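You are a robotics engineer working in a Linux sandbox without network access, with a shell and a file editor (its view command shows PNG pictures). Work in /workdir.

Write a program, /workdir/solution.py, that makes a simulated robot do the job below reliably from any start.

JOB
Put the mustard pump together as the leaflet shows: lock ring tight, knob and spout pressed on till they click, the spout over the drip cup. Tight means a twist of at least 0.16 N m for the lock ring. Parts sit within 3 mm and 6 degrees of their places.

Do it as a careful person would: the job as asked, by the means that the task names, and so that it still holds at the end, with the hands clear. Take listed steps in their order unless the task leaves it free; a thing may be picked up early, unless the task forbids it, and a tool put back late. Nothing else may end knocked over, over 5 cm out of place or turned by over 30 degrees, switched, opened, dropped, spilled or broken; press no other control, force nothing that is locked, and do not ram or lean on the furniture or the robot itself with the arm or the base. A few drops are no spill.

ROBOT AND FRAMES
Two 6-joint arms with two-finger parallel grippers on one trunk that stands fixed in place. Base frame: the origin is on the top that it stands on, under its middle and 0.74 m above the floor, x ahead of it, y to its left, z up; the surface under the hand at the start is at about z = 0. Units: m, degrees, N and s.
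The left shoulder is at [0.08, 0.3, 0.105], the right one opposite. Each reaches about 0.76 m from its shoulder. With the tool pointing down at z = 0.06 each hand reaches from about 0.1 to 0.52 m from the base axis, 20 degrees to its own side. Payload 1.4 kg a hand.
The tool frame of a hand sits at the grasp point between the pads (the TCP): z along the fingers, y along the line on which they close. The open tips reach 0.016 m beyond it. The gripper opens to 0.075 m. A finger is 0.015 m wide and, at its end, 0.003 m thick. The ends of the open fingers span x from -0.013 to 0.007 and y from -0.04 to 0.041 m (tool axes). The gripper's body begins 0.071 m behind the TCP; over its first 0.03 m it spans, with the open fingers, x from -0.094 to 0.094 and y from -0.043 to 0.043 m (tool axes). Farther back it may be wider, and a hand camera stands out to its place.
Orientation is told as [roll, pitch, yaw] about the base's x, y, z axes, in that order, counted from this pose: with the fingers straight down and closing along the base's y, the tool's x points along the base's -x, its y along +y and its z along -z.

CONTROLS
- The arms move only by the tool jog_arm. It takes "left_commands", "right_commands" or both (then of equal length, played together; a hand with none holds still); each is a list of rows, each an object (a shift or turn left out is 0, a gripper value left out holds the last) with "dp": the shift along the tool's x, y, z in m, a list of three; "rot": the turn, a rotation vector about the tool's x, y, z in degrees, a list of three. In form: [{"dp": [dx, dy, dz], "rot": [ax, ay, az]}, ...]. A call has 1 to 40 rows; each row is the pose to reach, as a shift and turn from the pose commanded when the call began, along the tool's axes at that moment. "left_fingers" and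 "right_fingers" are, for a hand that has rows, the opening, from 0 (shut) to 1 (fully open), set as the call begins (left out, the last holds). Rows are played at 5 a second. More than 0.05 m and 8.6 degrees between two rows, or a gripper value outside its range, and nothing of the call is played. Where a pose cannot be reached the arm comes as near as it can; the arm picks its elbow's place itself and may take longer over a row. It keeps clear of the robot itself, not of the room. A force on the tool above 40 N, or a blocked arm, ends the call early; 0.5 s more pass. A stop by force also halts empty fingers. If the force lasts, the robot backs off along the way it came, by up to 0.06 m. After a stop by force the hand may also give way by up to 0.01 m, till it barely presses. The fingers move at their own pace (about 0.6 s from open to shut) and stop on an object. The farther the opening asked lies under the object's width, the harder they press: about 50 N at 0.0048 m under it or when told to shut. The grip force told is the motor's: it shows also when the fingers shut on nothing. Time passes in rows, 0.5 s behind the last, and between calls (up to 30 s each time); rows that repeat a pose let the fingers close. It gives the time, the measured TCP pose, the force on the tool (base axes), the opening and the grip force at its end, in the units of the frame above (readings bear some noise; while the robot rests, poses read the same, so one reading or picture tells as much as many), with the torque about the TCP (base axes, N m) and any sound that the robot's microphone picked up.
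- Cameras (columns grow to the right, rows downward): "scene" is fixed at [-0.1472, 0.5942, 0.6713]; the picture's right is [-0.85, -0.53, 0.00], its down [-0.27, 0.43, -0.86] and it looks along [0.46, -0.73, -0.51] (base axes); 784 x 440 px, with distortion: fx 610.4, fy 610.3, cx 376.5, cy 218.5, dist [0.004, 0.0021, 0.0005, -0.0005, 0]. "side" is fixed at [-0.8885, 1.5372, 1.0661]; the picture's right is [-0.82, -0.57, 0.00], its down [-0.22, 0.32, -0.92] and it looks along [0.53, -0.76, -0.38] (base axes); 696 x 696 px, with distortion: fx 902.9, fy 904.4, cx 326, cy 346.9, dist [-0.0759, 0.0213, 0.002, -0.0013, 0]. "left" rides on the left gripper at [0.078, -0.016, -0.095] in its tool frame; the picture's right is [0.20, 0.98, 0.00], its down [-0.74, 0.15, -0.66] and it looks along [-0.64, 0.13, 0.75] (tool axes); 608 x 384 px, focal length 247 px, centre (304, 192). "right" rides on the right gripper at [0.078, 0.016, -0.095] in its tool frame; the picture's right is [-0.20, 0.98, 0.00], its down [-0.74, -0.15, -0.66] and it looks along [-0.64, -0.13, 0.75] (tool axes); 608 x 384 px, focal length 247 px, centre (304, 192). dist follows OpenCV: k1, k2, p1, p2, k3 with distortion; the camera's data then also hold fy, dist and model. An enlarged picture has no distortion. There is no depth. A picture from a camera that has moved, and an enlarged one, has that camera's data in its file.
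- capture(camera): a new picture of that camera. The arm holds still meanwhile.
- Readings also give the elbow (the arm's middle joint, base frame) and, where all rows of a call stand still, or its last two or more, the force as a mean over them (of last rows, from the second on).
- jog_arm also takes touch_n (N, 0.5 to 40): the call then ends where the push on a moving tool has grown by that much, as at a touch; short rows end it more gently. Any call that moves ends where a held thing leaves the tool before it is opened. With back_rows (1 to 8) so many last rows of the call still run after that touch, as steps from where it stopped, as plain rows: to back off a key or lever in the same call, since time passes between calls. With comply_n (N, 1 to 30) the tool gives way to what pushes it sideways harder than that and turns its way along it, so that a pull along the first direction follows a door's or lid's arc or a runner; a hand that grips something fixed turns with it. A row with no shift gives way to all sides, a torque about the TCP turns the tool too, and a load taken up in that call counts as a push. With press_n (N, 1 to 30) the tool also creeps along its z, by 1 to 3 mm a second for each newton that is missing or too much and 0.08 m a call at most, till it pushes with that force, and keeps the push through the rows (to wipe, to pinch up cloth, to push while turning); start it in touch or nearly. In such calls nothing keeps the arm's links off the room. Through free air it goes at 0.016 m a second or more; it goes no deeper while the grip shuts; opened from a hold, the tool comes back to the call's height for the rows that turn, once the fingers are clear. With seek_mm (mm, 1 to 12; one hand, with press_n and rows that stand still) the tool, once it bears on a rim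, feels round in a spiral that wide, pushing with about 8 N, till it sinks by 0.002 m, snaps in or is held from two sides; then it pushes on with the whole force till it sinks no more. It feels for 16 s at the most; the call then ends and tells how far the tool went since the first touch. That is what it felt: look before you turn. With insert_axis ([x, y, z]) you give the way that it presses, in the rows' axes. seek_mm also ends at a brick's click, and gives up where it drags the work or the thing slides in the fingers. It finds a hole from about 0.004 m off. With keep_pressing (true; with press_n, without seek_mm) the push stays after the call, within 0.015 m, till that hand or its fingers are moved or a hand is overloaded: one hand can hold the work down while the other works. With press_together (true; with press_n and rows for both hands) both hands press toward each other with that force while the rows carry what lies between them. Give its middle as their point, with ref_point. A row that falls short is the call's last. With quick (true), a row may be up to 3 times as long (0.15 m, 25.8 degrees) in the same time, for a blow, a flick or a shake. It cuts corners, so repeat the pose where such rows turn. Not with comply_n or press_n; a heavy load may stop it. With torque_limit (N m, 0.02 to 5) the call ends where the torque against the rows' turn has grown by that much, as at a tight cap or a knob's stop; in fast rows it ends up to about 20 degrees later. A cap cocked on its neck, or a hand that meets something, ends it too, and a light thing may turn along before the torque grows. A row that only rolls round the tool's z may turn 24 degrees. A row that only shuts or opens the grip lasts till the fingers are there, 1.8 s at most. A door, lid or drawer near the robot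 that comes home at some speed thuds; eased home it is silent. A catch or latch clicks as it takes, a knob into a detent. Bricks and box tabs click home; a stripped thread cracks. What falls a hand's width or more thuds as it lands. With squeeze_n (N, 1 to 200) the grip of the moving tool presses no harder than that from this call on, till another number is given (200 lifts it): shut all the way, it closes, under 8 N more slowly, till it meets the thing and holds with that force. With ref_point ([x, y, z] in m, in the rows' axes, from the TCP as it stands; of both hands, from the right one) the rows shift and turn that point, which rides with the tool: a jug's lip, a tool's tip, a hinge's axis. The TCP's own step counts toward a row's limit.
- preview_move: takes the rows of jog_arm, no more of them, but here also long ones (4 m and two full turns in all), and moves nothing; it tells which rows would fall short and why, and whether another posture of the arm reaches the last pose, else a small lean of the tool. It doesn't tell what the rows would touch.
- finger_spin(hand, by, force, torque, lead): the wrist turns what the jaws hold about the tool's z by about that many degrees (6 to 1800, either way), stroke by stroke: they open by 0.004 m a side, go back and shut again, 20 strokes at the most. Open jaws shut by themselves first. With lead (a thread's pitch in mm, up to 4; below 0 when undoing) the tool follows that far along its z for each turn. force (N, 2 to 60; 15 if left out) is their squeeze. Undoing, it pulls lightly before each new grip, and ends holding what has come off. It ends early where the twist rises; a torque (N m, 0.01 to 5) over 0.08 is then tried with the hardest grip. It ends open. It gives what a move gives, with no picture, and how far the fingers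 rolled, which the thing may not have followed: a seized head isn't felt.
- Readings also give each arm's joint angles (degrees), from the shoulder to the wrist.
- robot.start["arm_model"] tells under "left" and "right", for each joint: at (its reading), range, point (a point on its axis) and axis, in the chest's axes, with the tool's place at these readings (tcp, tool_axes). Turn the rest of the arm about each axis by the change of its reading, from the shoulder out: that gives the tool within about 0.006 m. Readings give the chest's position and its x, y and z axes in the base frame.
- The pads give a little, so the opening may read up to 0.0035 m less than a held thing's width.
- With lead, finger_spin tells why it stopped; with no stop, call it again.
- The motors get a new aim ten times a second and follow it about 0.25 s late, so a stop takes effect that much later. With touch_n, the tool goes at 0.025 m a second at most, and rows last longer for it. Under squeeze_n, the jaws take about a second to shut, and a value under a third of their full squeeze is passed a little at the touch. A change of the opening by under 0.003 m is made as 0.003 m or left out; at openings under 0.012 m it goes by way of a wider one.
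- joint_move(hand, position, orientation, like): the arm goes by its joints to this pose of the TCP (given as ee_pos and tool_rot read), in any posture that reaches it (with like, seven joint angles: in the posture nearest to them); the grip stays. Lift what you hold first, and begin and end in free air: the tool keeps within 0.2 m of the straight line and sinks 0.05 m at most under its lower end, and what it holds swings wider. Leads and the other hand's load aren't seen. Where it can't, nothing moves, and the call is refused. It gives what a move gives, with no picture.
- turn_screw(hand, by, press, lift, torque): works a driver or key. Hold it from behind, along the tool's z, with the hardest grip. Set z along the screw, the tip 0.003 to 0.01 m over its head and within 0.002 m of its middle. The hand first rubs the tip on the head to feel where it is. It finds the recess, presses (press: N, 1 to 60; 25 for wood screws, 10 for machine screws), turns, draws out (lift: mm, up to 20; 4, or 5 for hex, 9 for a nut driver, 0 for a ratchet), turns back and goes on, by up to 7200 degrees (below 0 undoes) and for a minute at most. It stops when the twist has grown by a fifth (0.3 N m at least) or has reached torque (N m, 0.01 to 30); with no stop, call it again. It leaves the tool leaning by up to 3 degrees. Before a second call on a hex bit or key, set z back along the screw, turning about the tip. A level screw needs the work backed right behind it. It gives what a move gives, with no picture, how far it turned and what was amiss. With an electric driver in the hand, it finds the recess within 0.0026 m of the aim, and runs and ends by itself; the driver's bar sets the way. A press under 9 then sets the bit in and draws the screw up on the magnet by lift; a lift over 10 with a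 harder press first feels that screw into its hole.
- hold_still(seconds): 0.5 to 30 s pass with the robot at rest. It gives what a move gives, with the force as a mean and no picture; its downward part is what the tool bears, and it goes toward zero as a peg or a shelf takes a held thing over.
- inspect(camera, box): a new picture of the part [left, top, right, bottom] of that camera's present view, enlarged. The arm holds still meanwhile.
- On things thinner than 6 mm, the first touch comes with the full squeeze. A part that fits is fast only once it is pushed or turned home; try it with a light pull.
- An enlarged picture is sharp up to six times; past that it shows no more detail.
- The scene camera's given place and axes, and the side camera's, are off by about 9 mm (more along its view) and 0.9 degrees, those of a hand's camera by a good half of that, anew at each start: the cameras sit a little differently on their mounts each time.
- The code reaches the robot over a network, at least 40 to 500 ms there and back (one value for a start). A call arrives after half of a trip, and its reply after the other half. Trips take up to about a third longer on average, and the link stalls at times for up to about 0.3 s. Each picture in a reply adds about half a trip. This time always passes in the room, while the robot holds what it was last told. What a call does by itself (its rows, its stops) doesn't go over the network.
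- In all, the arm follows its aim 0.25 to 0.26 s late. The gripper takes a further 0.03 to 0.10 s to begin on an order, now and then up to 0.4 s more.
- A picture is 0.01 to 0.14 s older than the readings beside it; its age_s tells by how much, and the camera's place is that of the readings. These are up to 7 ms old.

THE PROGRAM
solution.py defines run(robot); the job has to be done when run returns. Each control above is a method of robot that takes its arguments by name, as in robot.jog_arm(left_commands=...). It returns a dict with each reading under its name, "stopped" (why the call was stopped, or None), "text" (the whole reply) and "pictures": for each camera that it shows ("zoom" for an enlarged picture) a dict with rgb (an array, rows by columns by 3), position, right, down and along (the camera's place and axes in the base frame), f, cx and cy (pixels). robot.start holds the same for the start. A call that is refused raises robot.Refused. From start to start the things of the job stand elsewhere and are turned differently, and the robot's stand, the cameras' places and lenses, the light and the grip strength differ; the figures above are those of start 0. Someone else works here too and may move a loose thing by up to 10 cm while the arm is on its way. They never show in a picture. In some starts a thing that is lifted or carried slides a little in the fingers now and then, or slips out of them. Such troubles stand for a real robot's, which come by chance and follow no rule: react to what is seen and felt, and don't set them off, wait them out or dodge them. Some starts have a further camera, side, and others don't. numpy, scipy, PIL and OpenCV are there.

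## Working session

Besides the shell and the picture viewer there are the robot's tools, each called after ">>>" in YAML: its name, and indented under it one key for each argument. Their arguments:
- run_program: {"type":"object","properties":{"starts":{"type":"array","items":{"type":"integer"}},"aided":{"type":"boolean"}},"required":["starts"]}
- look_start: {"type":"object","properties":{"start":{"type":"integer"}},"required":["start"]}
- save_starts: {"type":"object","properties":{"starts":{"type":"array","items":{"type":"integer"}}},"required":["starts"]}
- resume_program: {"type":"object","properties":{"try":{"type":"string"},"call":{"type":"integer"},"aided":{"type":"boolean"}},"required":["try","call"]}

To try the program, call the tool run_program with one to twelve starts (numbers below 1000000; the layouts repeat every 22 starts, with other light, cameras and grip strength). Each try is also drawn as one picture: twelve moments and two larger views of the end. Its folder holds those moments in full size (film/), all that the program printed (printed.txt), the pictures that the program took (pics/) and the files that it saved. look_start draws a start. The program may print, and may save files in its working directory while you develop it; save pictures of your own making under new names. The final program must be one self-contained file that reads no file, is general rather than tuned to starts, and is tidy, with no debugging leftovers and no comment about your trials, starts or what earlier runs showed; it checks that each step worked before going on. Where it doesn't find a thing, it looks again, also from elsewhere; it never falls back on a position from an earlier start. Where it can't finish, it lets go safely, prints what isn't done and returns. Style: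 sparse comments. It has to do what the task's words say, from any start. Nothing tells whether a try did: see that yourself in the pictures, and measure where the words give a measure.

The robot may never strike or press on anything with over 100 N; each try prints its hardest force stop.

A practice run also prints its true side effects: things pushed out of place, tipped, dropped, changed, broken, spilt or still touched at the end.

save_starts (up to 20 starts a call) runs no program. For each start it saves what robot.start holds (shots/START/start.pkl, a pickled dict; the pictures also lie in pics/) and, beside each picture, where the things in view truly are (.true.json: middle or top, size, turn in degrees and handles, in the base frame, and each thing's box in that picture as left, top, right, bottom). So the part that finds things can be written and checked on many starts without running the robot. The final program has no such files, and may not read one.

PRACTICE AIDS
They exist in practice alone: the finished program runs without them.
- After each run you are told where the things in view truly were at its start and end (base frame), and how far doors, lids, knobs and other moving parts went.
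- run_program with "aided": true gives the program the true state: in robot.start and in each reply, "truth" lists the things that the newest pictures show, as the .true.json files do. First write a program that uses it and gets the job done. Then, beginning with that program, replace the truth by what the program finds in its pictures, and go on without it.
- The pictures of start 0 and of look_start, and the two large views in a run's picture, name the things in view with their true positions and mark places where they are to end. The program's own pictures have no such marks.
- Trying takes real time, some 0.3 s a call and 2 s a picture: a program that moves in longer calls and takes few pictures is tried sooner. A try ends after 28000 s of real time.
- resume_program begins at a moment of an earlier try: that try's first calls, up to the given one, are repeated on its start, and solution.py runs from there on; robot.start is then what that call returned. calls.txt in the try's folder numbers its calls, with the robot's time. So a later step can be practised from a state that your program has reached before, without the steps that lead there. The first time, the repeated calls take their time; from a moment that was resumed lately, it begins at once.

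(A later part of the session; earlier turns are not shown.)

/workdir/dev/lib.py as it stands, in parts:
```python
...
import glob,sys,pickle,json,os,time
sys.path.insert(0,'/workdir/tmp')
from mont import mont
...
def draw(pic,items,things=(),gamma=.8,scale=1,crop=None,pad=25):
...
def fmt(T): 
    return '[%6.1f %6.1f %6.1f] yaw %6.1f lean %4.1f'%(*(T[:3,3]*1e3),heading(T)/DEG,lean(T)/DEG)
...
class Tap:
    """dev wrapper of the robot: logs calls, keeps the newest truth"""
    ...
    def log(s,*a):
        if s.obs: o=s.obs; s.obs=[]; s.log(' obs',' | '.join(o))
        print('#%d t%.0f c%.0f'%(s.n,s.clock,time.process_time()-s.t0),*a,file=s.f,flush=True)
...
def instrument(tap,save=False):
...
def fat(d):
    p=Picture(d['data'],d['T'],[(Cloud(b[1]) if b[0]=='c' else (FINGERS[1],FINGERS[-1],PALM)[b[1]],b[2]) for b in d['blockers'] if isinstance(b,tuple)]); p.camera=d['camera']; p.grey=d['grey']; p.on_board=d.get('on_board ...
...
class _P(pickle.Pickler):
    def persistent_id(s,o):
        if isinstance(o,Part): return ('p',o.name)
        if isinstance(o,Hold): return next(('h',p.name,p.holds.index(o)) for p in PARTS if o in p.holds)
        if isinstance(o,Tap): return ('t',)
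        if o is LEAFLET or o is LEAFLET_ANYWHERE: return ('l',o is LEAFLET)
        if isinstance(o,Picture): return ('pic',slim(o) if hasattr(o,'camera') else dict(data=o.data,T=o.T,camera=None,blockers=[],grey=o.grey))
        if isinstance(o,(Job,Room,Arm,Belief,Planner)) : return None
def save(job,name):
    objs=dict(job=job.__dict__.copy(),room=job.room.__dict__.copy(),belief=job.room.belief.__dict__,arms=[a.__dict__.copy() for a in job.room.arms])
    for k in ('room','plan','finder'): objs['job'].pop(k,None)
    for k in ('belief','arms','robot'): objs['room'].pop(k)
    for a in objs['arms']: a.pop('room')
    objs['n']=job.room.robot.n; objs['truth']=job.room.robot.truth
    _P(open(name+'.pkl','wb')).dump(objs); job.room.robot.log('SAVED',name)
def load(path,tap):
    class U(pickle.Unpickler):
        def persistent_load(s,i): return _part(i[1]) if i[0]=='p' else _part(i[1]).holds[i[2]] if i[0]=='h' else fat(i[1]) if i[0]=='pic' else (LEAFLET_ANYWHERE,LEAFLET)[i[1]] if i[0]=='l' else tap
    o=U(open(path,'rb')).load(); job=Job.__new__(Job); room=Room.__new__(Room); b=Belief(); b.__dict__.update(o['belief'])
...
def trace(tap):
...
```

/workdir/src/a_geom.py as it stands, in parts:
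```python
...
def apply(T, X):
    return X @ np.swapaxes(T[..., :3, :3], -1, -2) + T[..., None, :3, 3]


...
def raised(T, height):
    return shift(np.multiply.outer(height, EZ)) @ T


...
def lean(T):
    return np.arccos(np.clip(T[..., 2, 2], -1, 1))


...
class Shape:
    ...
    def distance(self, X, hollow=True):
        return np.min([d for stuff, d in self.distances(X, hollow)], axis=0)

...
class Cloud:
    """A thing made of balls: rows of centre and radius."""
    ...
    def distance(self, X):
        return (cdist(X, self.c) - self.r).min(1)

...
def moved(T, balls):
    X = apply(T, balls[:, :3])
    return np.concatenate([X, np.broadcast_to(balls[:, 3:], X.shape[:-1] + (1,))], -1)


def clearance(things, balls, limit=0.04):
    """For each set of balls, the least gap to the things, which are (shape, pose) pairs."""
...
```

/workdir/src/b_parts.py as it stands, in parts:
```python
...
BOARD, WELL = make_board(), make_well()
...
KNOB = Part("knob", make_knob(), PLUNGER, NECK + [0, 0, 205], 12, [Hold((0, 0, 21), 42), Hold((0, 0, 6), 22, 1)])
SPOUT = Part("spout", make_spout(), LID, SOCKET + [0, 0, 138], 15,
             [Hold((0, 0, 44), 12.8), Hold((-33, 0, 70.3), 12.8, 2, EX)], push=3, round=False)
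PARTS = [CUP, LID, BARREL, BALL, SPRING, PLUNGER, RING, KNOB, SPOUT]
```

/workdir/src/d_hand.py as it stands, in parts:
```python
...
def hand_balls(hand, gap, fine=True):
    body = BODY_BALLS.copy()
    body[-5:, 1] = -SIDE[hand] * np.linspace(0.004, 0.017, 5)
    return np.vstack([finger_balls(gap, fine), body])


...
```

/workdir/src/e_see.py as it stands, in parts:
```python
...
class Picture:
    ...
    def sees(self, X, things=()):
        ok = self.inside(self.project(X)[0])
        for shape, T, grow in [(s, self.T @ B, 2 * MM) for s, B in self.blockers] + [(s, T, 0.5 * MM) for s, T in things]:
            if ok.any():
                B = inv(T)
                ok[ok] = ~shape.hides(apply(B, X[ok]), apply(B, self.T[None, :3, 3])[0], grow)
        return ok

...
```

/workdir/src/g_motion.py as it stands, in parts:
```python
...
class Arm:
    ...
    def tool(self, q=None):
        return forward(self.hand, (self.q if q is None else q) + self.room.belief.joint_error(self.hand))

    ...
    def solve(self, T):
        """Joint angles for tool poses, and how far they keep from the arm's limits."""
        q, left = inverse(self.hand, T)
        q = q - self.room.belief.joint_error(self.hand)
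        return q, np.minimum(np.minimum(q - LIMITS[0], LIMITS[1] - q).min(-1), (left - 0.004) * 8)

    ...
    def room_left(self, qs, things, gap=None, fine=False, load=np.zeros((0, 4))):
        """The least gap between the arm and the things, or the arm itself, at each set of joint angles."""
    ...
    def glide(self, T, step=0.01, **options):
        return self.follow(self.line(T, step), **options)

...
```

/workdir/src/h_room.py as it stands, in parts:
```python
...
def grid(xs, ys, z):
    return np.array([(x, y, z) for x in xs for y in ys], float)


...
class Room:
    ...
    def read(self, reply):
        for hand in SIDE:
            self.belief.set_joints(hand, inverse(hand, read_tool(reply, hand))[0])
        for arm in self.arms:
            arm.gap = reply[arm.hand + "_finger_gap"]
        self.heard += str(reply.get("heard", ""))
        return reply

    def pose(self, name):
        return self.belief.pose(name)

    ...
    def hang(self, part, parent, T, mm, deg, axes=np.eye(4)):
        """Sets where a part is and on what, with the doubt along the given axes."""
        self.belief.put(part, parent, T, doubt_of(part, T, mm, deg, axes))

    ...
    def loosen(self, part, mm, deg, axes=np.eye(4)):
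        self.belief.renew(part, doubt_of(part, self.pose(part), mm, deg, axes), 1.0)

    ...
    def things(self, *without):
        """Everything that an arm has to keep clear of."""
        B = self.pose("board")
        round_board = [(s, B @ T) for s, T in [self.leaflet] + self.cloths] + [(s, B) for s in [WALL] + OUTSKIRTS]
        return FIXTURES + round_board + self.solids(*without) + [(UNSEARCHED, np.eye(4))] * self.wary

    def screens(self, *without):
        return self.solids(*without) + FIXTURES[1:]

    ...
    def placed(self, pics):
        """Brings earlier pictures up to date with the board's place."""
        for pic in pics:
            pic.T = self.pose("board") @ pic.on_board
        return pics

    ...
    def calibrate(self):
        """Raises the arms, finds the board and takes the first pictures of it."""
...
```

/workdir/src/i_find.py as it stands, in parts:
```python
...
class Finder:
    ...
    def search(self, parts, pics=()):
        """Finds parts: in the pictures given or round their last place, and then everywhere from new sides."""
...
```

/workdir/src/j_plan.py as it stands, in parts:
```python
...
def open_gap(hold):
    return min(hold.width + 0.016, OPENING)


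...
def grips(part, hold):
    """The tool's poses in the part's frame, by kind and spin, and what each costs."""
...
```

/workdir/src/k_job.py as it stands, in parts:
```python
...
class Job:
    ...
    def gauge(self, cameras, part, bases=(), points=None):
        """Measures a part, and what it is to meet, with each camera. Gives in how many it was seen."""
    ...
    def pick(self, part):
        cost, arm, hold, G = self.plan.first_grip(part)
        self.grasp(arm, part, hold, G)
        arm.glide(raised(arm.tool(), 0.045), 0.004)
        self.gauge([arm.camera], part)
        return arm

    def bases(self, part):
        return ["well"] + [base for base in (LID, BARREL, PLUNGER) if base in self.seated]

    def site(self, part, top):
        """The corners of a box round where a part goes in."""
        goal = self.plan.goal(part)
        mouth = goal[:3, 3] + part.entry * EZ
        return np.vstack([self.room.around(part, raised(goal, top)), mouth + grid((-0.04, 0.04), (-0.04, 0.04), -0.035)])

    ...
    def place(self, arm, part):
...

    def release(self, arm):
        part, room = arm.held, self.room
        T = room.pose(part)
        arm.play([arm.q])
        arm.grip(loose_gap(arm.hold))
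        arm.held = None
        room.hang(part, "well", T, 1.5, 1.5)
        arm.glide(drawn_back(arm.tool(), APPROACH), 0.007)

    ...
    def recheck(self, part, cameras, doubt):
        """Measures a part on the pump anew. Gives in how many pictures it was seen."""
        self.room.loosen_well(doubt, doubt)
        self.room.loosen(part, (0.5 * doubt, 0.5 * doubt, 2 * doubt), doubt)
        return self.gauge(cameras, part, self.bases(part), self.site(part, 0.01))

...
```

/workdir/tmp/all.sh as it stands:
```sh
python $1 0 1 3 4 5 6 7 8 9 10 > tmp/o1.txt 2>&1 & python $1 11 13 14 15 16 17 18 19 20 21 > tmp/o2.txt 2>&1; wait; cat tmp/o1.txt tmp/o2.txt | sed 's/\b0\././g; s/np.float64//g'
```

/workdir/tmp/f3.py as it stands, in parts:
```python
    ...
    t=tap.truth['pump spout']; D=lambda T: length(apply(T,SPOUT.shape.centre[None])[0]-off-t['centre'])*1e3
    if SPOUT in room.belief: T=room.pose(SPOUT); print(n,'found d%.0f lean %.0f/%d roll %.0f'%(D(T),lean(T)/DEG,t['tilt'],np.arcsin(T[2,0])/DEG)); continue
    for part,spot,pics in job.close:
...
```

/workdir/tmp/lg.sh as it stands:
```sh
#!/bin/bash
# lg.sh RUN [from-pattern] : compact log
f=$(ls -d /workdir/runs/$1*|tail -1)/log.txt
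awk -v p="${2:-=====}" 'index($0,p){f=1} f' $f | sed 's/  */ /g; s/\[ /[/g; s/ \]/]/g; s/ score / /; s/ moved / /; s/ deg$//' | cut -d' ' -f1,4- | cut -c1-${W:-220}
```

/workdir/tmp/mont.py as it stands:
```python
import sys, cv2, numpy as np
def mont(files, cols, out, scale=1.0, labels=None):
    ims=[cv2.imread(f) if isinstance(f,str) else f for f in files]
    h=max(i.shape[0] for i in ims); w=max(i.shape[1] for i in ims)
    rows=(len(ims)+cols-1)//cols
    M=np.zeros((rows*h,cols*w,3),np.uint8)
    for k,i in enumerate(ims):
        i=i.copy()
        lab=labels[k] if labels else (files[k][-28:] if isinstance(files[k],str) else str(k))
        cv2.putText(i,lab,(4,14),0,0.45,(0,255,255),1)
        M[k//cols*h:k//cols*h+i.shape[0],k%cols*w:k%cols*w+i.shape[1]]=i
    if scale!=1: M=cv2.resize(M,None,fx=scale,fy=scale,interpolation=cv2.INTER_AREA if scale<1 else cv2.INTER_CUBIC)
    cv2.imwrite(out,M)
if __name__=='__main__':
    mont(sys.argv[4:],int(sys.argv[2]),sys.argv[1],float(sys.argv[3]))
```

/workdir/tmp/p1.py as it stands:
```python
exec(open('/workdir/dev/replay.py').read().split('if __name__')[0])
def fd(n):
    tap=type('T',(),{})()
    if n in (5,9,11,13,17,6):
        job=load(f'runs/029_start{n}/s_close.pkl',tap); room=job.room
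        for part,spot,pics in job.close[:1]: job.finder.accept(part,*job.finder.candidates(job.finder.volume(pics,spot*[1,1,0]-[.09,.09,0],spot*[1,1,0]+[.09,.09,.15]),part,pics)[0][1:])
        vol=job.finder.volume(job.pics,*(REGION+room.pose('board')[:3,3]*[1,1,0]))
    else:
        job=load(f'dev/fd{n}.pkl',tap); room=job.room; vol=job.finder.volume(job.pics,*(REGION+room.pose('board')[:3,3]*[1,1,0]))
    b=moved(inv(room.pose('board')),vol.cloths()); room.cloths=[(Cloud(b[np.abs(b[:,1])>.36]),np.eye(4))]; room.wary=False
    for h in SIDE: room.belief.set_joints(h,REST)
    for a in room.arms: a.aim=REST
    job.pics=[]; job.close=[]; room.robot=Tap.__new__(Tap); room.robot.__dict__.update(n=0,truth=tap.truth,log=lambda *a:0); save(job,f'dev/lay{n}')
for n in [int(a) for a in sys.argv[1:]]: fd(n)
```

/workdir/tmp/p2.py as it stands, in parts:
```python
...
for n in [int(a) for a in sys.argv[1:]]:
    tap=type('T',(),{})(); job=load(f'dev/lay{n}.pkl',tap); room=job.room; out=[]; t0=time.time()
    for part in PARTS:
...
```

```bash
cd /workdir; python - <<'E'
import sys; sys.path.insert(0,'/workdir/tmp'); from ed import *
sub('k_','''    def release(self''','''    def press(self, arm, part):
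        """Presses the held part harder and harder till it clicks. Tells whether it did."""
        start = arm.tool()
        level = lambda: raised(start, (arm.tool() - start)[2, 3])
        for push in range(5, 36, 3):
            if not self.room.clicked():
                arm.glide(raised(level(), -2 * MM), push=push)
        arm.glide(level())
        return self.room.clicked()

    def release(self''')
sub('h_','''    def pose(self, name):''','''    def clicked(self):
        return "snap" in self.heard or "click" in self.heard

    def pose(self, name):''')
E
cat > solution.py <<'E'
exec(open('/workdir/dev/lib.py').read())
def run(robot):
    tap=Tap(robot); instrument(tap,True); trace(tap); job=Job(tap); room=job.room; F=job.finder
    try:
        F.search(PARTS,room.calibrate()); save(job,'s_found')
        job.fit(LID); save(job,'s_lid')
        arm=job.pick(SPOUT); save(job,'s_held'); room.heard=''; cams=job.place(arm,SPOUT); save(job,'s_low')
        job.gauge(cams,SPOUT,job.bases(SPOUT),job.site(SPOUT,0)); tap.log('at',fmt(inv(room.pose('well'))@room.pose(SPOUT)))
        tap.log('press',job.press(arm,SPOUT),room.heard)
        job.release(arm); room.loosen(SPOUT,3,3); job.recheck(SPOUT,cams,1); tap.log('at',fmt(inv(room.pose('well'))@room.pose(SPOUT)),tap.truth['pump spout'],tap.truth['mustard well']); save(job,'s_end')
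    except Failed as e: print('FAILED',e); tap.log('FAILED',e)
E
```

```text
(no output)
```

>>> run_program:
  starts: [14,3]
  aided: true

```text
start 14: the program crashed; ended at 98 s after 32 calls; force stops 0; side effects: none; picture: runs/030_start14/film.png
truly, at the start (base frame, m): drip cup middle [0.497, -0.378, 0.028], turned -5.0 degrees; pump lid middle [0.452, 0.085, 0.029], turned 9.0 degrees; pump barrel middle [0.147, -0.034, 0.018], turned -52.0 degrees; valve ball middle [0.29, -0.27, 0.03], turned 90.0 degrees; pump spring middle [0.39, -0.03, 0.057], turned -90.0 degrees; pump plunger middle [0.429, -0.05, 0.052], turned 38.0 degrees; lock ring middle [0.298, -0.477, 0.018], turned -34.0 degrees; pump knob middle [0.408, -0.394, 0.028], turned -115.0 degrees; pump spout middle [0.388, -0.325, 0.051], turned -90.0 degrees; red napkin middle [0.481, 0.326, 0.018], its own corners [[0.499, 0.319, 0.008], [0.533, 0.245, 0.01], [0.459, 0.211, 0.001], [0.379, 0.428, 0.001]], 33% lying open; mustard well middle [0.34, -0.155, 0.077], turned -90.0 degrees; clothes peg middle [0.26, 0.295, 0.006], turned -90.0 degrees; blue drying board middle [0.375, -0.155, 0.019], turned -90.0 degrees; blue peg tin middle [0.27, 0.39, 0.015], turned -90.0 degrees; pump leaflet middle [0.648, -0.157, 0.133], turned -90.0 degrees; green fry carton middle [0.37, 0.59, 0.012], turned -90.0 degrees
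truly, at the end (base frame, m): drip cup middle [0.497, -0.378, 0.028], turned -5.0 degrees; pump lid middle [0.452, 0.085, 0.029], turned 9.0 degrees; pump barrel middle [0.147, -0.034, 0.018], turned -52.0 degrees; valve ball middle [0.29, -0.27, 0.03], turned 90.0 degrees; pump spring middle [0.39, -0.03, 0.057], turned -90.0 degrees; pump plunger middle [0.429, -0.05, 0.052], turned 38.0 degrees; lock ring middle [0.298, -0.477, 0.018], turned -34.0 degrees; pump knob middle [0.408, -0.394, 0.028], turned -115.0 degrees; pump spout middle [0.388, -0.325, 0.051], turned -90.0 degrees; green fry carton middle [0.37, 0.59, 0.012], turned -90.0 degrees; yellow t-shirt middle [0.341, -0.632, 0.032], its own corners (two of the hem, then the upper outer ends) [[0.345, -0.711, 0.001], [0.337, -0.639, 0.001], [0.439, -0.583, 0.001], [0.264, -0.687, 0.001]], the middle of its top edge [0.363, -0.548, 0.005], 21% lying open; pizza box lid flap middle [0.285, 0.675, 0.002], turned to 0.0 degrees (shut 90.0, open 0.0); red fry carton middle [0.21, 0.59, 0.012], turned -90.0 degrees; pizza box left lid wing middle [0.393, 0.785, 0.002], turned to 0.0 degrees (shut 90.0, open 0.0); blue peg tin middle [0.27, 0.39, 0.015], turned -90.0 degrees; pizza box lid middle [0.285, 0.788, 0.002], turned to 0.0 degrees (shut 90.0, open 0.0)
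truly, parts that move: pizza box lid flap turns from 90 (shut) to 0 (open) degrees: 0 at the start, 0 to 0 on the way, 0 at the end; pizza box left lid wing turns from 90 (shut) to 0 (open) degrees: 0 at the start, 0 to 0 on the way, 0 at the end; pizza box lid turns from 90 (shut) to 0 (open) degrees: 0 at the start, 0 to 0 on the way, 0 at the end
Traceback (most recent call last):
  File "solution.py", line 5, in run
    F.search(PARTS,room.calibrate()); save(job,'s_found')
                                      ~~~~^^^^^^^^^^^^^^^
  File "<string>", line 69, in save
_pickle.PicklingError: Can't pickle <class '<run_path>.Cloud'>: import of module '<run_path>' failed

start 3: the program crashed; ended at 87 s after 30 calls; force stops 0; side effects: none; picture: runs/030_start3/film.png
truly, at the start (base frame, m): drip cup middle [0.5, -0.265, 0.028], turned 77.0 degrees; pump lid middle [0.461, 0.231, 0.029], turned -175.0 degrees; pump barrel middle [0.191, -0.026, 0.064], turned -102.0 degrees; valve ball middle [0.29, -0.17, 0.03], turned 90.0 degrees; pump spring middle [0.39, 0.07, 0.057], turned -90.0 degrees; pump plunger middle [0.516, -0.147, 0.052], turned -64.0 degrees; lock ring middle [0.202, -0.222, 0.018], turned 97.0 degrees; pump knob middle [0.469, -0.342, 0.028], turned 57.0 degrees; pump spout middle [0.388, -0.225, 0.051], turned -90.0 degrees; red napkin middle [0.481, 0.426, 0.018], its own corners [[0.499, 0.419, 0.008], [0.533, 0.345, 0.01], [0.459, 0.311, 0.001], [0.379, 0.528, 0.001]], 33% lying open; clothes peg middle [0.26, 0.395, 0.006], turned -90.0 degrees; mustard well middle [0.34, -0.055, 0.077], turned -90.0 degrees; blue peg tin middle [0.27, 0.49, 0.015], turned -90.0 degrees; yellow t-shirt middle [0.341, -0.532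, 0.032], its own corners (two of the hem, then the upper outer ends) [[0.345, -0.611, 0.001], [0.337, -0.539, 0.001], [0.439, -0.483, 0.001], [0.264, -0.587, 0.001]], the middle of its top edge [0.363, -0.448, 0.005], 21% lying open; blue drying board middle [0.375, -0.055, 0.019], turned -90.0 degrees; pump leaflet middle [0.648, -0.018, 0.133], turned -90.0 degrees
truly, at the end (base frame, m): drip cup middle [0.5, -0.265, 0.028], turned 77.0 degrees; pump lid middle [0.461, 0.231, 0.029], turned -175.0 degrees; pump barrel middle [0.191, -0.026, 0.064], turned -102.0 degrees; valve ball middle [0.29, -0.17, 0.03], turned 90.0 degrees; pump spring middle [0.39, 0.07, 0.057], turned -90.0 degrees; pump plunger middle [0.516, -0.147, 0.052], turned -64.0 degrees; lock ring middle [0.202, -0.222, 0.018], turned 97.0 degrees; pump knob middle [0.469, -0.342, 0.028], turned 57.0 degrees; pump spout middle [0.388, -0.225, 0.051], turned -90.0 degrees; yellow t-shirt middle [0.341, -0.532, 0.032], its own corners (two of the hem, then the upper outer ends) [[0.345, -0.611, 0.001], [0.337, -0.539, 0.001], [0.439, -0.483, 0.001], [0.264, -0.587, 0.001]], the middle of its top edge [0.363, -0.448, 0.005], 21% lying open; green fry carton middle [0.37, 0.69, 0.012], turned -90.0 degrees; blue peg tin middle [0.27, 0.49, 0.015], turned -90.0 degrees; red napkin middle [0.481, 0.426, 0.018], its own corners [[0.499, 0.419, 0.008], [0.533, 0.345, 0.01], [0.459, 0.311, 0.001], [0.379, 0.528, 0.001]], 33% lying open; red fry carton middle [0.21, 0.69, 0.012], turned -90.0 degrees; clothes peg middle [0.26, 0.395, 0.006], turned -90.0 degrees; pizza box lid flap middle [0.285, 0.775, 0.002], turned to 0.0 degrees (shut 90.0, open 0.0)
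truly, parts that move: pizza box lid flap turns from 90 (shut) to 0 (open) degrees: 0 at the start, 0 to 0 on the way, 0 at the end
Traceback (most recent call last):
  File "solution.py", line 5, in run
    F.search(PARTS,room.calibrate()); save(job,'s_found')
                                      ~~~~^^^^^^^^^^^^^^^
  File "<string>", line 69, in save
_pickle.PicklingError: Can't pickle <class '<run_path>.Cloud'>: import of module '<run_path>' failed
```

```bash
cd /workdir; python - <<'E'
import sys; sys.path.insert(0,'/workdir/tmp'); from ed import *
sub('dev/lib.py',"        if isinstance(o,Tap): return ('t',)","        if isinstance(o,Tap): return ('t',)\n        if isinstance(o,Cloud): return ('c',np.c_[o.c,o.r])")
sub('dev/lib.py',"fat(i[1]) if i[0]=='pic' else","fat(i[1]) if i[0]=='pic' else Cloud(i[1]) if i[0]=='c' else")
E
sh tmp/all.sh tmp/p1.py
```

```text
(no output)
```

>>> run_program:
  starts: [14,3]
  aided: true

```text
start 14: the program ran to its end; ended at 246 s after 114 calls; force stops 0; side effects: none; picture: runs/031_start14/film.png
truly, at the start (base frame, m): drip cup middle [0.497, -0.378, 0.028], turned -5.0 degrees; pump lid middle [0.452, 0.085, 0.029], turned 9.0 degrees; pump barrel middle [0.147, -0.034, 0.018], turned -52.0 degrees; valve ball middle [0.29, -0.27, 0.03], turned 90.0 degrees; pump spring middle [0.39, -0.03, 0.057], turned -90.0 degrees; pump plunger middle [0.429, -0.05, 0.052], turned 38.0 degrees; lock ring middle [0.298, -0.477, 0.018], turned -34.0 degrees; pump knob middle [0.408, -0.394, 0.028], turned -115.0 degrees; pump spout middle [0.388, -0.325, 0.051], turned -90.0 degrees; red napkin middle [0.481, 0.326, 0.018], its own corners [[0.499, 0.319, 0.008], [0.533, 0.245, 0.01],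 [0.459, 0.211, 0.001], [0.379, 0.428, 0.001]], 33% lying open; mustard well middle [0.34, -0.155, 0.077], turned -90.0 degrees; clothes peg middle [0.26, 0.295, 0.006], turned -90.0 degrees; blue drying board middle [0.375, -0.155, 0.019], turned -90.0 degrees; blue peg tin middle [0.27, 0.39, 0.015], turned -90.0 degrees; pump leaflet middle [0.648, -0.157, 0.133], turned -90.0 degrees; green fry carton middle [0.37, 0.59, 0.012], turned -90.0 degrees
truly, at the end (base frame, m): drip cup middle [0.497, -0.378, 0.028], turned -5.0 degrees; pump lid middle [0.375, -0.155, 0.151], turned -91.0 degrees; pump barrel middle [0.147, -0.034, 0.018], turned -52.0 degrees; valve ball middle [0.29, -0.27, 0.03], turned 90.0 degrees; pump spring middle [0.39, -0.03, 0.057], turned -90.0 degrees; pump plunger middle [0.429, -0.05, 0.052], turned 38.0 degrees; lock ring middle [0.298, -0.477, 0.018], turned -34.0 degrees; pump knob middle [0.408, -0.394, 0.028], turned -115.0 degrees; pump spout middle [0.303, -0.154, 0.19], turned -90.0 degrees; mustard well middle [0.34, -0.155, 0.077], turned -90.0 degrees; blue drying board middle [0.375, -0.155, 0.019], turned -90.0 degrees; pump leaflet middle [0.648, -0.157, 0.133], turned -90.0 degrees; clothes peg middle [0.26, 0.295, 0.006], turned -90.0 degrees
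truly, parts that move: pizza box lid flap turns from 90 (shut) to 0 (open) degrees: 0 at the start, 0 to 0 on the way, 0 at the end; pizza box left lid wing turns from 90 (shut) to 0 (open) degrees: 0 at the start, 0 to 0 on the way, 0 at the end; pizza box lid turns from 90 (shut) to 0 (open) degrees: 0 at the start, 0 to 0 on the way, 0 at the end

start 3: the program ran to its end; ended at 97 s after 30 calls; force stops 0; side effects: none; picture: runs/031_start3/film.png
truly, at the start (base frame, m): drip cup middle [0.5, -0.265, 0.028], turned 77.0 degrees; pump lid middle [0.461, 0.231, 0.029], turned -175.0 degrees; pump barrel middle [0.191, -0.026, 0.064], turned -102.0 degrees; valve ball middle [0.29, -0.17, 0.03], turned 90.0 degrees; pump spring middle [0.39, 0.07, 0.057], turned -90.0 degrees; pump plunger middle [0.516, -0.147, 0.052], turned -64.0 degrees; lock ring middle [0.202, -0.222, 0.018], turned 97.0 degrees; pump knob middle [0.469, -0.342, 0.028], turned 57.0 degrees; pump spout middle [0.388, -0.225, 0.051], turned -90.0 degrees; red napkin middle [0.481, 0.426, 0.018], its own corners [[0.499, 0.419, 0.008], [0.533, 0.345, 0.01], [0.459, 0.311, 0.001], [0.379, 0.528, 0.001]], 33% lying open; clothes peg middle [0.26, 0.395, 0.006], turned -90.0 degrees; mustard well middle [0.34, -0.055, 0.077], turned -90.0 degrees; blue peg tin middle [0.27, 0.49, 0.015], turned -90.0 degrees; yellow t-shirt middle [0.341, -0.532, 0.032], its own corners (two of the hem, then the upper outer ends) [[0.345, -0.611, 0.001], [0.337, -0.539, 0.001], [0.439, -0.483, 0.001], [0.264, -0.587, 0.001]], the middle of its top edge [0.363, -0.448, 0.005], 21% lying open; blue drying board middle [0.375, -0.055, 0.019], turned -90.0 degrees; pump leaflet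 middle [0.648, -0.018, 0.133], turned -90.0 degrees
truly, at the end (base frame, m): drip cup middle [0.5, -0.265, 0.028], turned 77.0 degrees; pump lid middle [0.461, 0.231, 0.029], turned -175.0 degrees; pump barrel middle [0.191, -0.026, 0.064], turned -102.0 degrees; valve ball middle [0.29, -0.17, 0.03], turned 90.0 degrees; pump spring middle [0.39, 0.07, 0.057], turned -90.0 degrees; pump plunger middle [0.516, -0.147, 0.052], turned -64.0 degrees; lock ring middle [0.202, -0.222, 0.018], turned 97.0 degrees; pump knob middle [0.469, -0.342, 0.028], turned 57.0 degrees; pump spout middle [0.388, -0.225, 0.051], turned -90.0 degrees; yellow t-shirt middle [0.341, -0.532, 0.032], its own corners (two of the hem, then the upper outer ends) [[0.345, -0.611, 0.001], [0.337, -0.539, 0.001], [0.439, -0.483, 0.001], [0.264, -0.587, 0.001]], the middle of its top edge [0.363, -0.448, 0.005], 21% lying open; green fry carton middle [0.37, 0.69, 0.012], turned -90.0 degrees; blue peg tin middle [0.27, 0.49, 0.015], turned -90.0 degrees; red napkin middle [0.481, 0.426, 0.018], its own corners [[0.499, 0.419, 0.008], [0.533, 0.345, 0.01], [0.459, 0.311, 0.001], [0.379, 0.528, 0.001]], 33% lying open; red fry carton middle [0.21, 0.69, 0.012], turned -90.0 degrees; pizza box lid flap middle [0.285, 0.775, 0.002], turned to 0.0 degrees (shut 90.0, open 0.0); clothes peg middle [0.26, 0.395, 0.006], turned -90.0 degrees
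truly, parts that move: pizza box lid flap turns from 90 (shut) to 0 (open) degrees: 0 at the start, 0 to 0 on the way, 0 at the end
FAILED no grip for the lid
```

```bash
cd /workdir; W=200 tmp/lg.sh 031_start14 "SAVED s_lid"; W=250 tmp/lg.sh 031_start3 "SAVED s_low"
```

```text
#73 SAVED s_lid
#74 travel r [-7 -12 126 30 84 -3] [-2.08 2.39 3.88]
#78 obs r:well 0.78/55 5.7 | r:board 0.70/111 1.3 | r:well 0.53/68 0.2 | r:spout 0.83/134 2.4 | s:spout 0.72/127 0.7
#78 settle r [0.29 -1.31 2.03]
#81 obs r:spout 0.85/134 3.2
#81 settle r [0.6 -1.46 -0.86]
#84 obs r:spout 0.86/134 2.4
#84 settle r [1.07 -1.03 -0.18]
#86 obs r:spout 0.82/135 1.1
#86 grip r 12.0 58.0
#87 glide r z 109.1 [0.6 0.26 1.47] F [-1.9, 0.3, -2.9] T [-0.03, -0.03, -0.03]
#88 obs r:spout 0.83/122 0.4
#88 SAVED s_held
#89 travel l [-40 15 65 60 90 0] [3.81 0.96 0.1]
#90 travel r [34 -9 90 67 107 28] [0.73 -0.74 -0.6]
#91 travel l [38 27 56 67 35 -21] [1.61 -5.43 0.22]
#97 obs r:lid 0.63/250 2.3 | l:lid 0.80/306 4.5 | s:well 0.92/32 0.6 | s:lid 0.72/301 0.9 | r:spout 0.75/122 0.1 | l:spout 0.82/132 1.2 | s:spout 0.80/148 1.0
#97 settle r [-0.61 0.57 0.2]
#99 obs r:well 0.98!/8 0.2 | r:lid 0.74/230 0.6 | l:lid 0.79/305 0.2 | r:spout 0.76/121 0.1 | l:spout 0.81/138 0.9
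#99 misfit 1.0 h 20.5 [-0.62 0.76]
#99 misfit 1.0 h 20.5 [-0.62 0.76]
#100 glide r z 205.8 [0.26 -0.08 0.55] F [2.1, 0.4, 2.6] T [-0.01, 0.08, 0.04]
#100 misfit 0.4 h 5.0 [0.32 -0.08]
#101 glide r z 197.4 [-0.48 -0.1 6.54] F [-2.4, -1.2, 1.6] T [0.07, 0.0, 0.01]
#101 misfit 0.7 h 2.2 [0.29 0.45]
#101 SAVED s_low
#104 obs r:well 0.70!/16 0.5 | r:lid 0.78/200 0.3 | l:well 0.21!/9 0.2 | l:lid 0.82/293 0.1 | s:well 0.98/36 0.7 | s:lid 0.75/276 0.6 | r:spout 0.86/101 0.1 | l:spout 0.81/120 0.6 | s:spout 0.79/124 0
#104 at [-40.7 0.3 140.5] yaw -0.2 lean 1.1
#105 glide r z 201.3 [-0.37 0.36 1.78] F [-1.2, -0.6, 6.9] T [-0.06, 0.11, 0.04]
#106 glide r z 201.0 [-0.46 0.36 1.5] F [-0.7, 0.1, 12.0] T [-0.07, 0.13, 0.02]
#107 SOUND heard snap
#107 glide r z 200.5 [-0.06 -0.72 0.76] F [-3.7, -1.1, 10.4] T [-0.17, 0.17, -0.05]
#108 glide r z 201.3 [0.03 0.25 1.68] F [0.6, -2.5, -1.0] T [0.02, 0.12, 0.09]
#108 press True snap
#110 grip r 23.8 0.0
#111 glide r z 241.7 [-0.2 -0.39 0.12] F [-1.1, -0.4, -1.9] T [0.04, -0.04, -0.02]
#114 obs r:well 0.53!/15 2.1 | r:lid 0.84/192 0.8 | l:lid 0.83/289 1.2 | s:well 0.93/34 0.5 | s:lid 0.76/273 0.2 | r:spout 0.82/133 1.1 | l:spout 0.76/175 0.5 | s:spout 0.78/163 0.2
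#114 at [-40.5 -0.3 139.2] yaw -0.1 lean 0.4 {'name': 'pump spout', 'centre': [0.303, -0.154, 0.19], 'size': [0.022, 0.082, 0.078], 'yaw': -90.0, 'tilt': 0, 'foot_top_z': [0.151, 0.229]} {'name': 'mus
#114 SAVED s_end
```

```bash
cd /workdir; sed -i 's/SOCKET + \[0, 0, 138\], 15/SOCKET + [0, 0, 139], 14/' src/b_parts.py; cat > tmp/p3.py <<'E'
exec(open('/workdir/dev/lib.py').read())
ims=[]
for n in [0,1,4,5,6,7,8,9,10,11,13,16,17,18,19,20,21]:
    tap=type('T',(),{})(); job=load(f'dev/lay{n}.pkl',tap); room=job.room; B=room.pose('board')
    for part in PARTS[:-1]: room.hang(part,'well',room.pose('well')@part.seat,1,1)
    T=room.pose(SPOUT); g=clearance([(BOARD,B),FIXTURES[0]],moved(T,SPOUT.balls)[None])[0]
    out=[]
    for hold in SPOUT.holds:
        G,price=grips(SPOUT,hold); tools=T@G[np.isfinite(price)]; tools=tools[tools[:,2,2]<-.5]
        best=np.full(len(tools),-1.)
        for arm in room.arms:
            q,m=arm.solve(tools); ok=m>3*DEG
            best[ok]=np.maximum(best[ok],arm.room_left(q[ok],room.things(SPOUT),open_gap(hold),True))
        k=best.argmax(); h=moved(tools[k],hand_balls('right',open_gap(hold)))[None]; cl=[clearance([t],h)[0] for t in room.things(SPOUT)]; s=room.things(SPOUT)[np.argmin(cl)][0]
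        out.append('%.1f tilt %.0f %s'%(best[k]*1e3,np.arccos(-tools[k,2,2])/DEG,[k for k,v in globals().items() if v is s][0]))
    print(n,'gap %.1f'%(g*1e3),'lean %.0f'%(lean(T)/DEG),'up %+.0f'%T[2,1],'z riser %.1f'%((T@SPOUT.holds[0].frame)[2,3]*1e3),out)
    im=np.full((240,240,3),255,np.uint8); X=grid(np.linspace(-.18,.22,240),np.linspace(-.36,.04,240)+(.2 if n in(11,19) else 0),0)
    for shape,P,z,c in [(BOARD,B,.006,(240,220,200)),(BOARD,B,.017,(200,100,0)),(WELL,room.pose('well'),.018,(90,90,90)),(WELL,room.pose('well'),.1,(0,200,230)),(room.leaflet[0],B@room.leaflet[1],.004,(200,200,200))]+[(SPOUT,T,z,(0,0,255-int(z*4000))) for z in (.006,.012,.018,.024,.03)]:
        im.reshape(-1,3)[shape.distance(apply(inv(P),apply(B,X+[0,0,z])))<0]=c
    im=im[::-1,::-1].copy(); cv2.putText(im,'%d y%.2f'%(n,B[1,3]),(3,235),0,.5,(0,0,0)); ims.append(im)
ims.append(0*im); cv2.imwrite('tmp/m.png',np.vstack([np.hstack(ims[k:k+6]) for k in (0,6,12)]))
E
python tmp/p3.py
```

```text
0 gap -0.9 lean 94 up -1 z riser 20.3 ['-4.2 tilt 28 BOARD', '-2.0 tilt 6 BOARD']Traceback (most recent call last):
  File "/workdir/tmp/p3.py", line 19, in <module>
    im.reshape(-1,3)[shape.distance(apply(inv(P),apply(B,X+[0,0,z])))<0]=c
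                     ^^^^^^^^^^^^^^
AttributeError: 'Part' object has no attribute 'distance'
```

View /workdir/tmp/m.png

```text
The path /workdir/tmp/m.png does not exist. Please provide a valid path.
```

```bash
cd /workdir; sed -i 's/+\[(SPOUT,T,z,/+[(SPOUT.shape,T,z,/' tmp/p3.py; python tmp/p3.py
```

```text
0 gap -0.9 lean 94 up -1 z riser 20.3 ['-4.2 tilt 28 BOARD', '-2.0 tilt 6 BOARD']
1 gap -1.9 lean 97 up -1 z riser 19.6 ['2.1 tilt 1 BOARD', '-1.6 tilt 3 BOARD']
4 gap -0.5 lean 94 up -1 z riser 20.6 ['0.6 tilt 27 BOARD', '-0.2 tilt 4 BOARD']
5 gap -1.7 lean 111 up -1 z riser 13.1 ['2.0 tilt 21 LEAFLET', '-6.0 tilt 21 LEAFLET']
6 gap -2.4 lean 91 up -1 z riser 16.5 ['-0.6 tilt 2 BOARD', '-1.1 tilt 2 BOARD']
7 gap -0.1 lean 96 up -1 z riser 20.9 ['3.3 tilt 1 BOARD', '2.5 tilt 6 BOARD']
8 gap -3.0 lean 101 up -1 z riser 20.1 ['1.8 tilt 4 BOARD', '-2.0 tilt 3 BOARD']
9 gap -1.8 lean 109 up -1 z riser 13.6 ['5.3 tilt 10 TABLE', '-0.8 tilt 1 TABLE']
10 gap -1.8 lean 95 up -1 z riser 19.5 ['-3.4 tilt 34 BOARD', '-4.8 tilt 15 BOARD']
11 gap -3.9 lean 112 up -1 z riser 13.6 ['-26.7 tilt 26 WELL', '-8.0 tilt 8 LEAFLET']
13 gap -1.3 lean 117 up -1 z riser 17.3 ['-1.1 tilt 10 BOARD', '-1.6 tilt 8 TABLE']
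16 gap 2.3 lean 95 up -1 z riser 23.8 ['6.2 tilt 2 BOARD', '2.3 tilt 5 BOARD']
17 gap -3.3 lean 99 up -1 z riser 18.9 ['-1.2 tilt 6 BOARD', '-6.4 tilt 43 BOARD']
18 gap 0.4 lean 99 up -1 z riser 22.5 ['4.6 tilt 2 BOARD', '1.4 tilt 2 BOARD']
19 gap -2.2 lean 96 up -1 z riser 18.7 ['-2.0 tilt 12 BOARD', '-4.6 tilt 14 WELL']
20 gap -2.4 lean 98 up -1 z riser 19.7 ['2.3 tilt 1 BOARD', '-2.7 tilt 2 BOARD']
21 gap -1.6 lean 96 up +1 z riser 19.1 ['-1.1 tilt 32 BOARD', '-4.7 tilt 14 BOARD']
```

View /workdir/tmp/m.png

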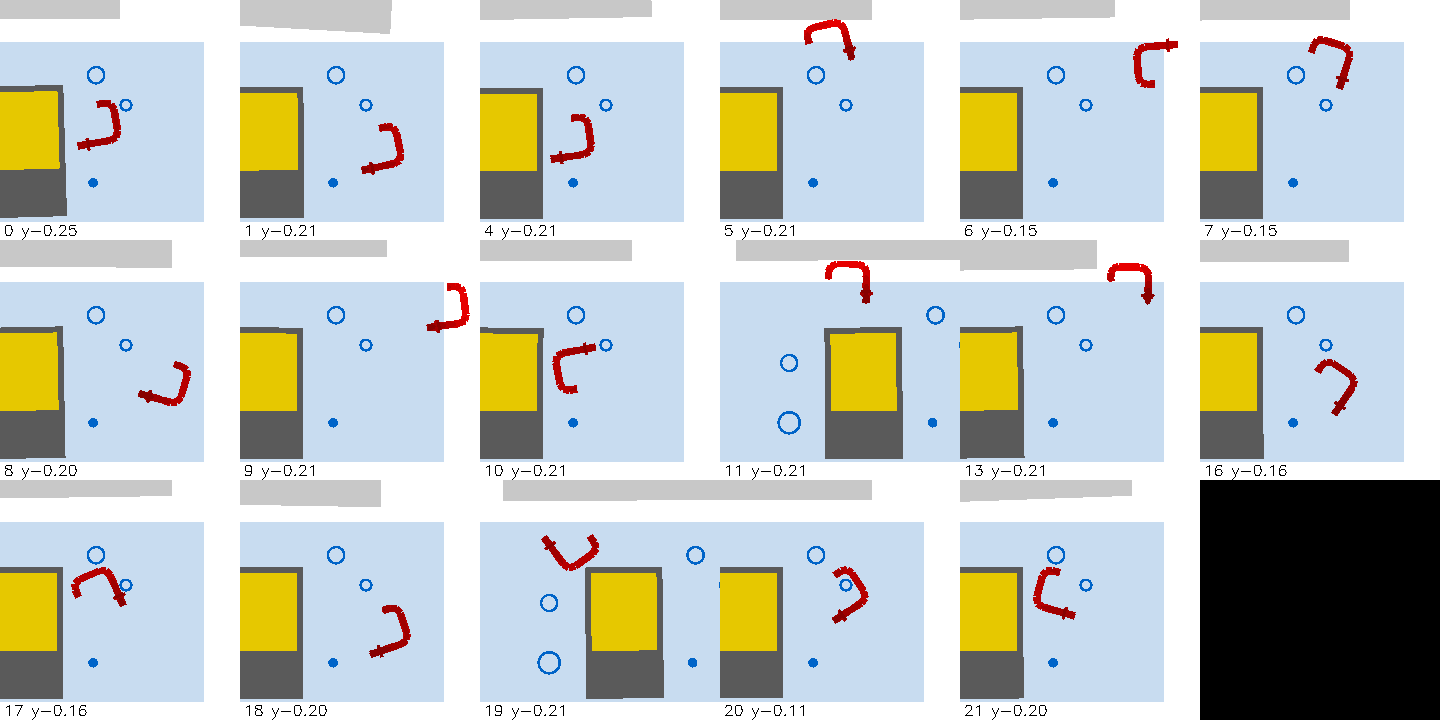

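```bash
cd /workdir; cat > tmp/v2.py <<'E'
exec(open('/workdir/dev/lib.py').read())
tap=type('T',(),{})(); job=load('runs/029_start11/s_close.pkl',tap); room=job.room
ims=[draw(p,[(SPOUT.shape,room.pose(SPOUT))],room.screens(SPOUT),crop=300,pad=40) for p in room.placed(job.pics) if p.sees(apply(room.pose(SPOUT),SPOUT.balls[:,:3]),room.screens(SPOUT)).mean()>.8]
cv2.imwrite('tmp/m.jpg',np.hstack(ims[:4])); print(len(ims),fmt(inv(room.pose('board'))@room.pose(SPOUT)))
E
python tmp/v2.py
```

```text
6 [ 115.3   -3.5   30.3] yaw  -92.1 lean 112.3
```

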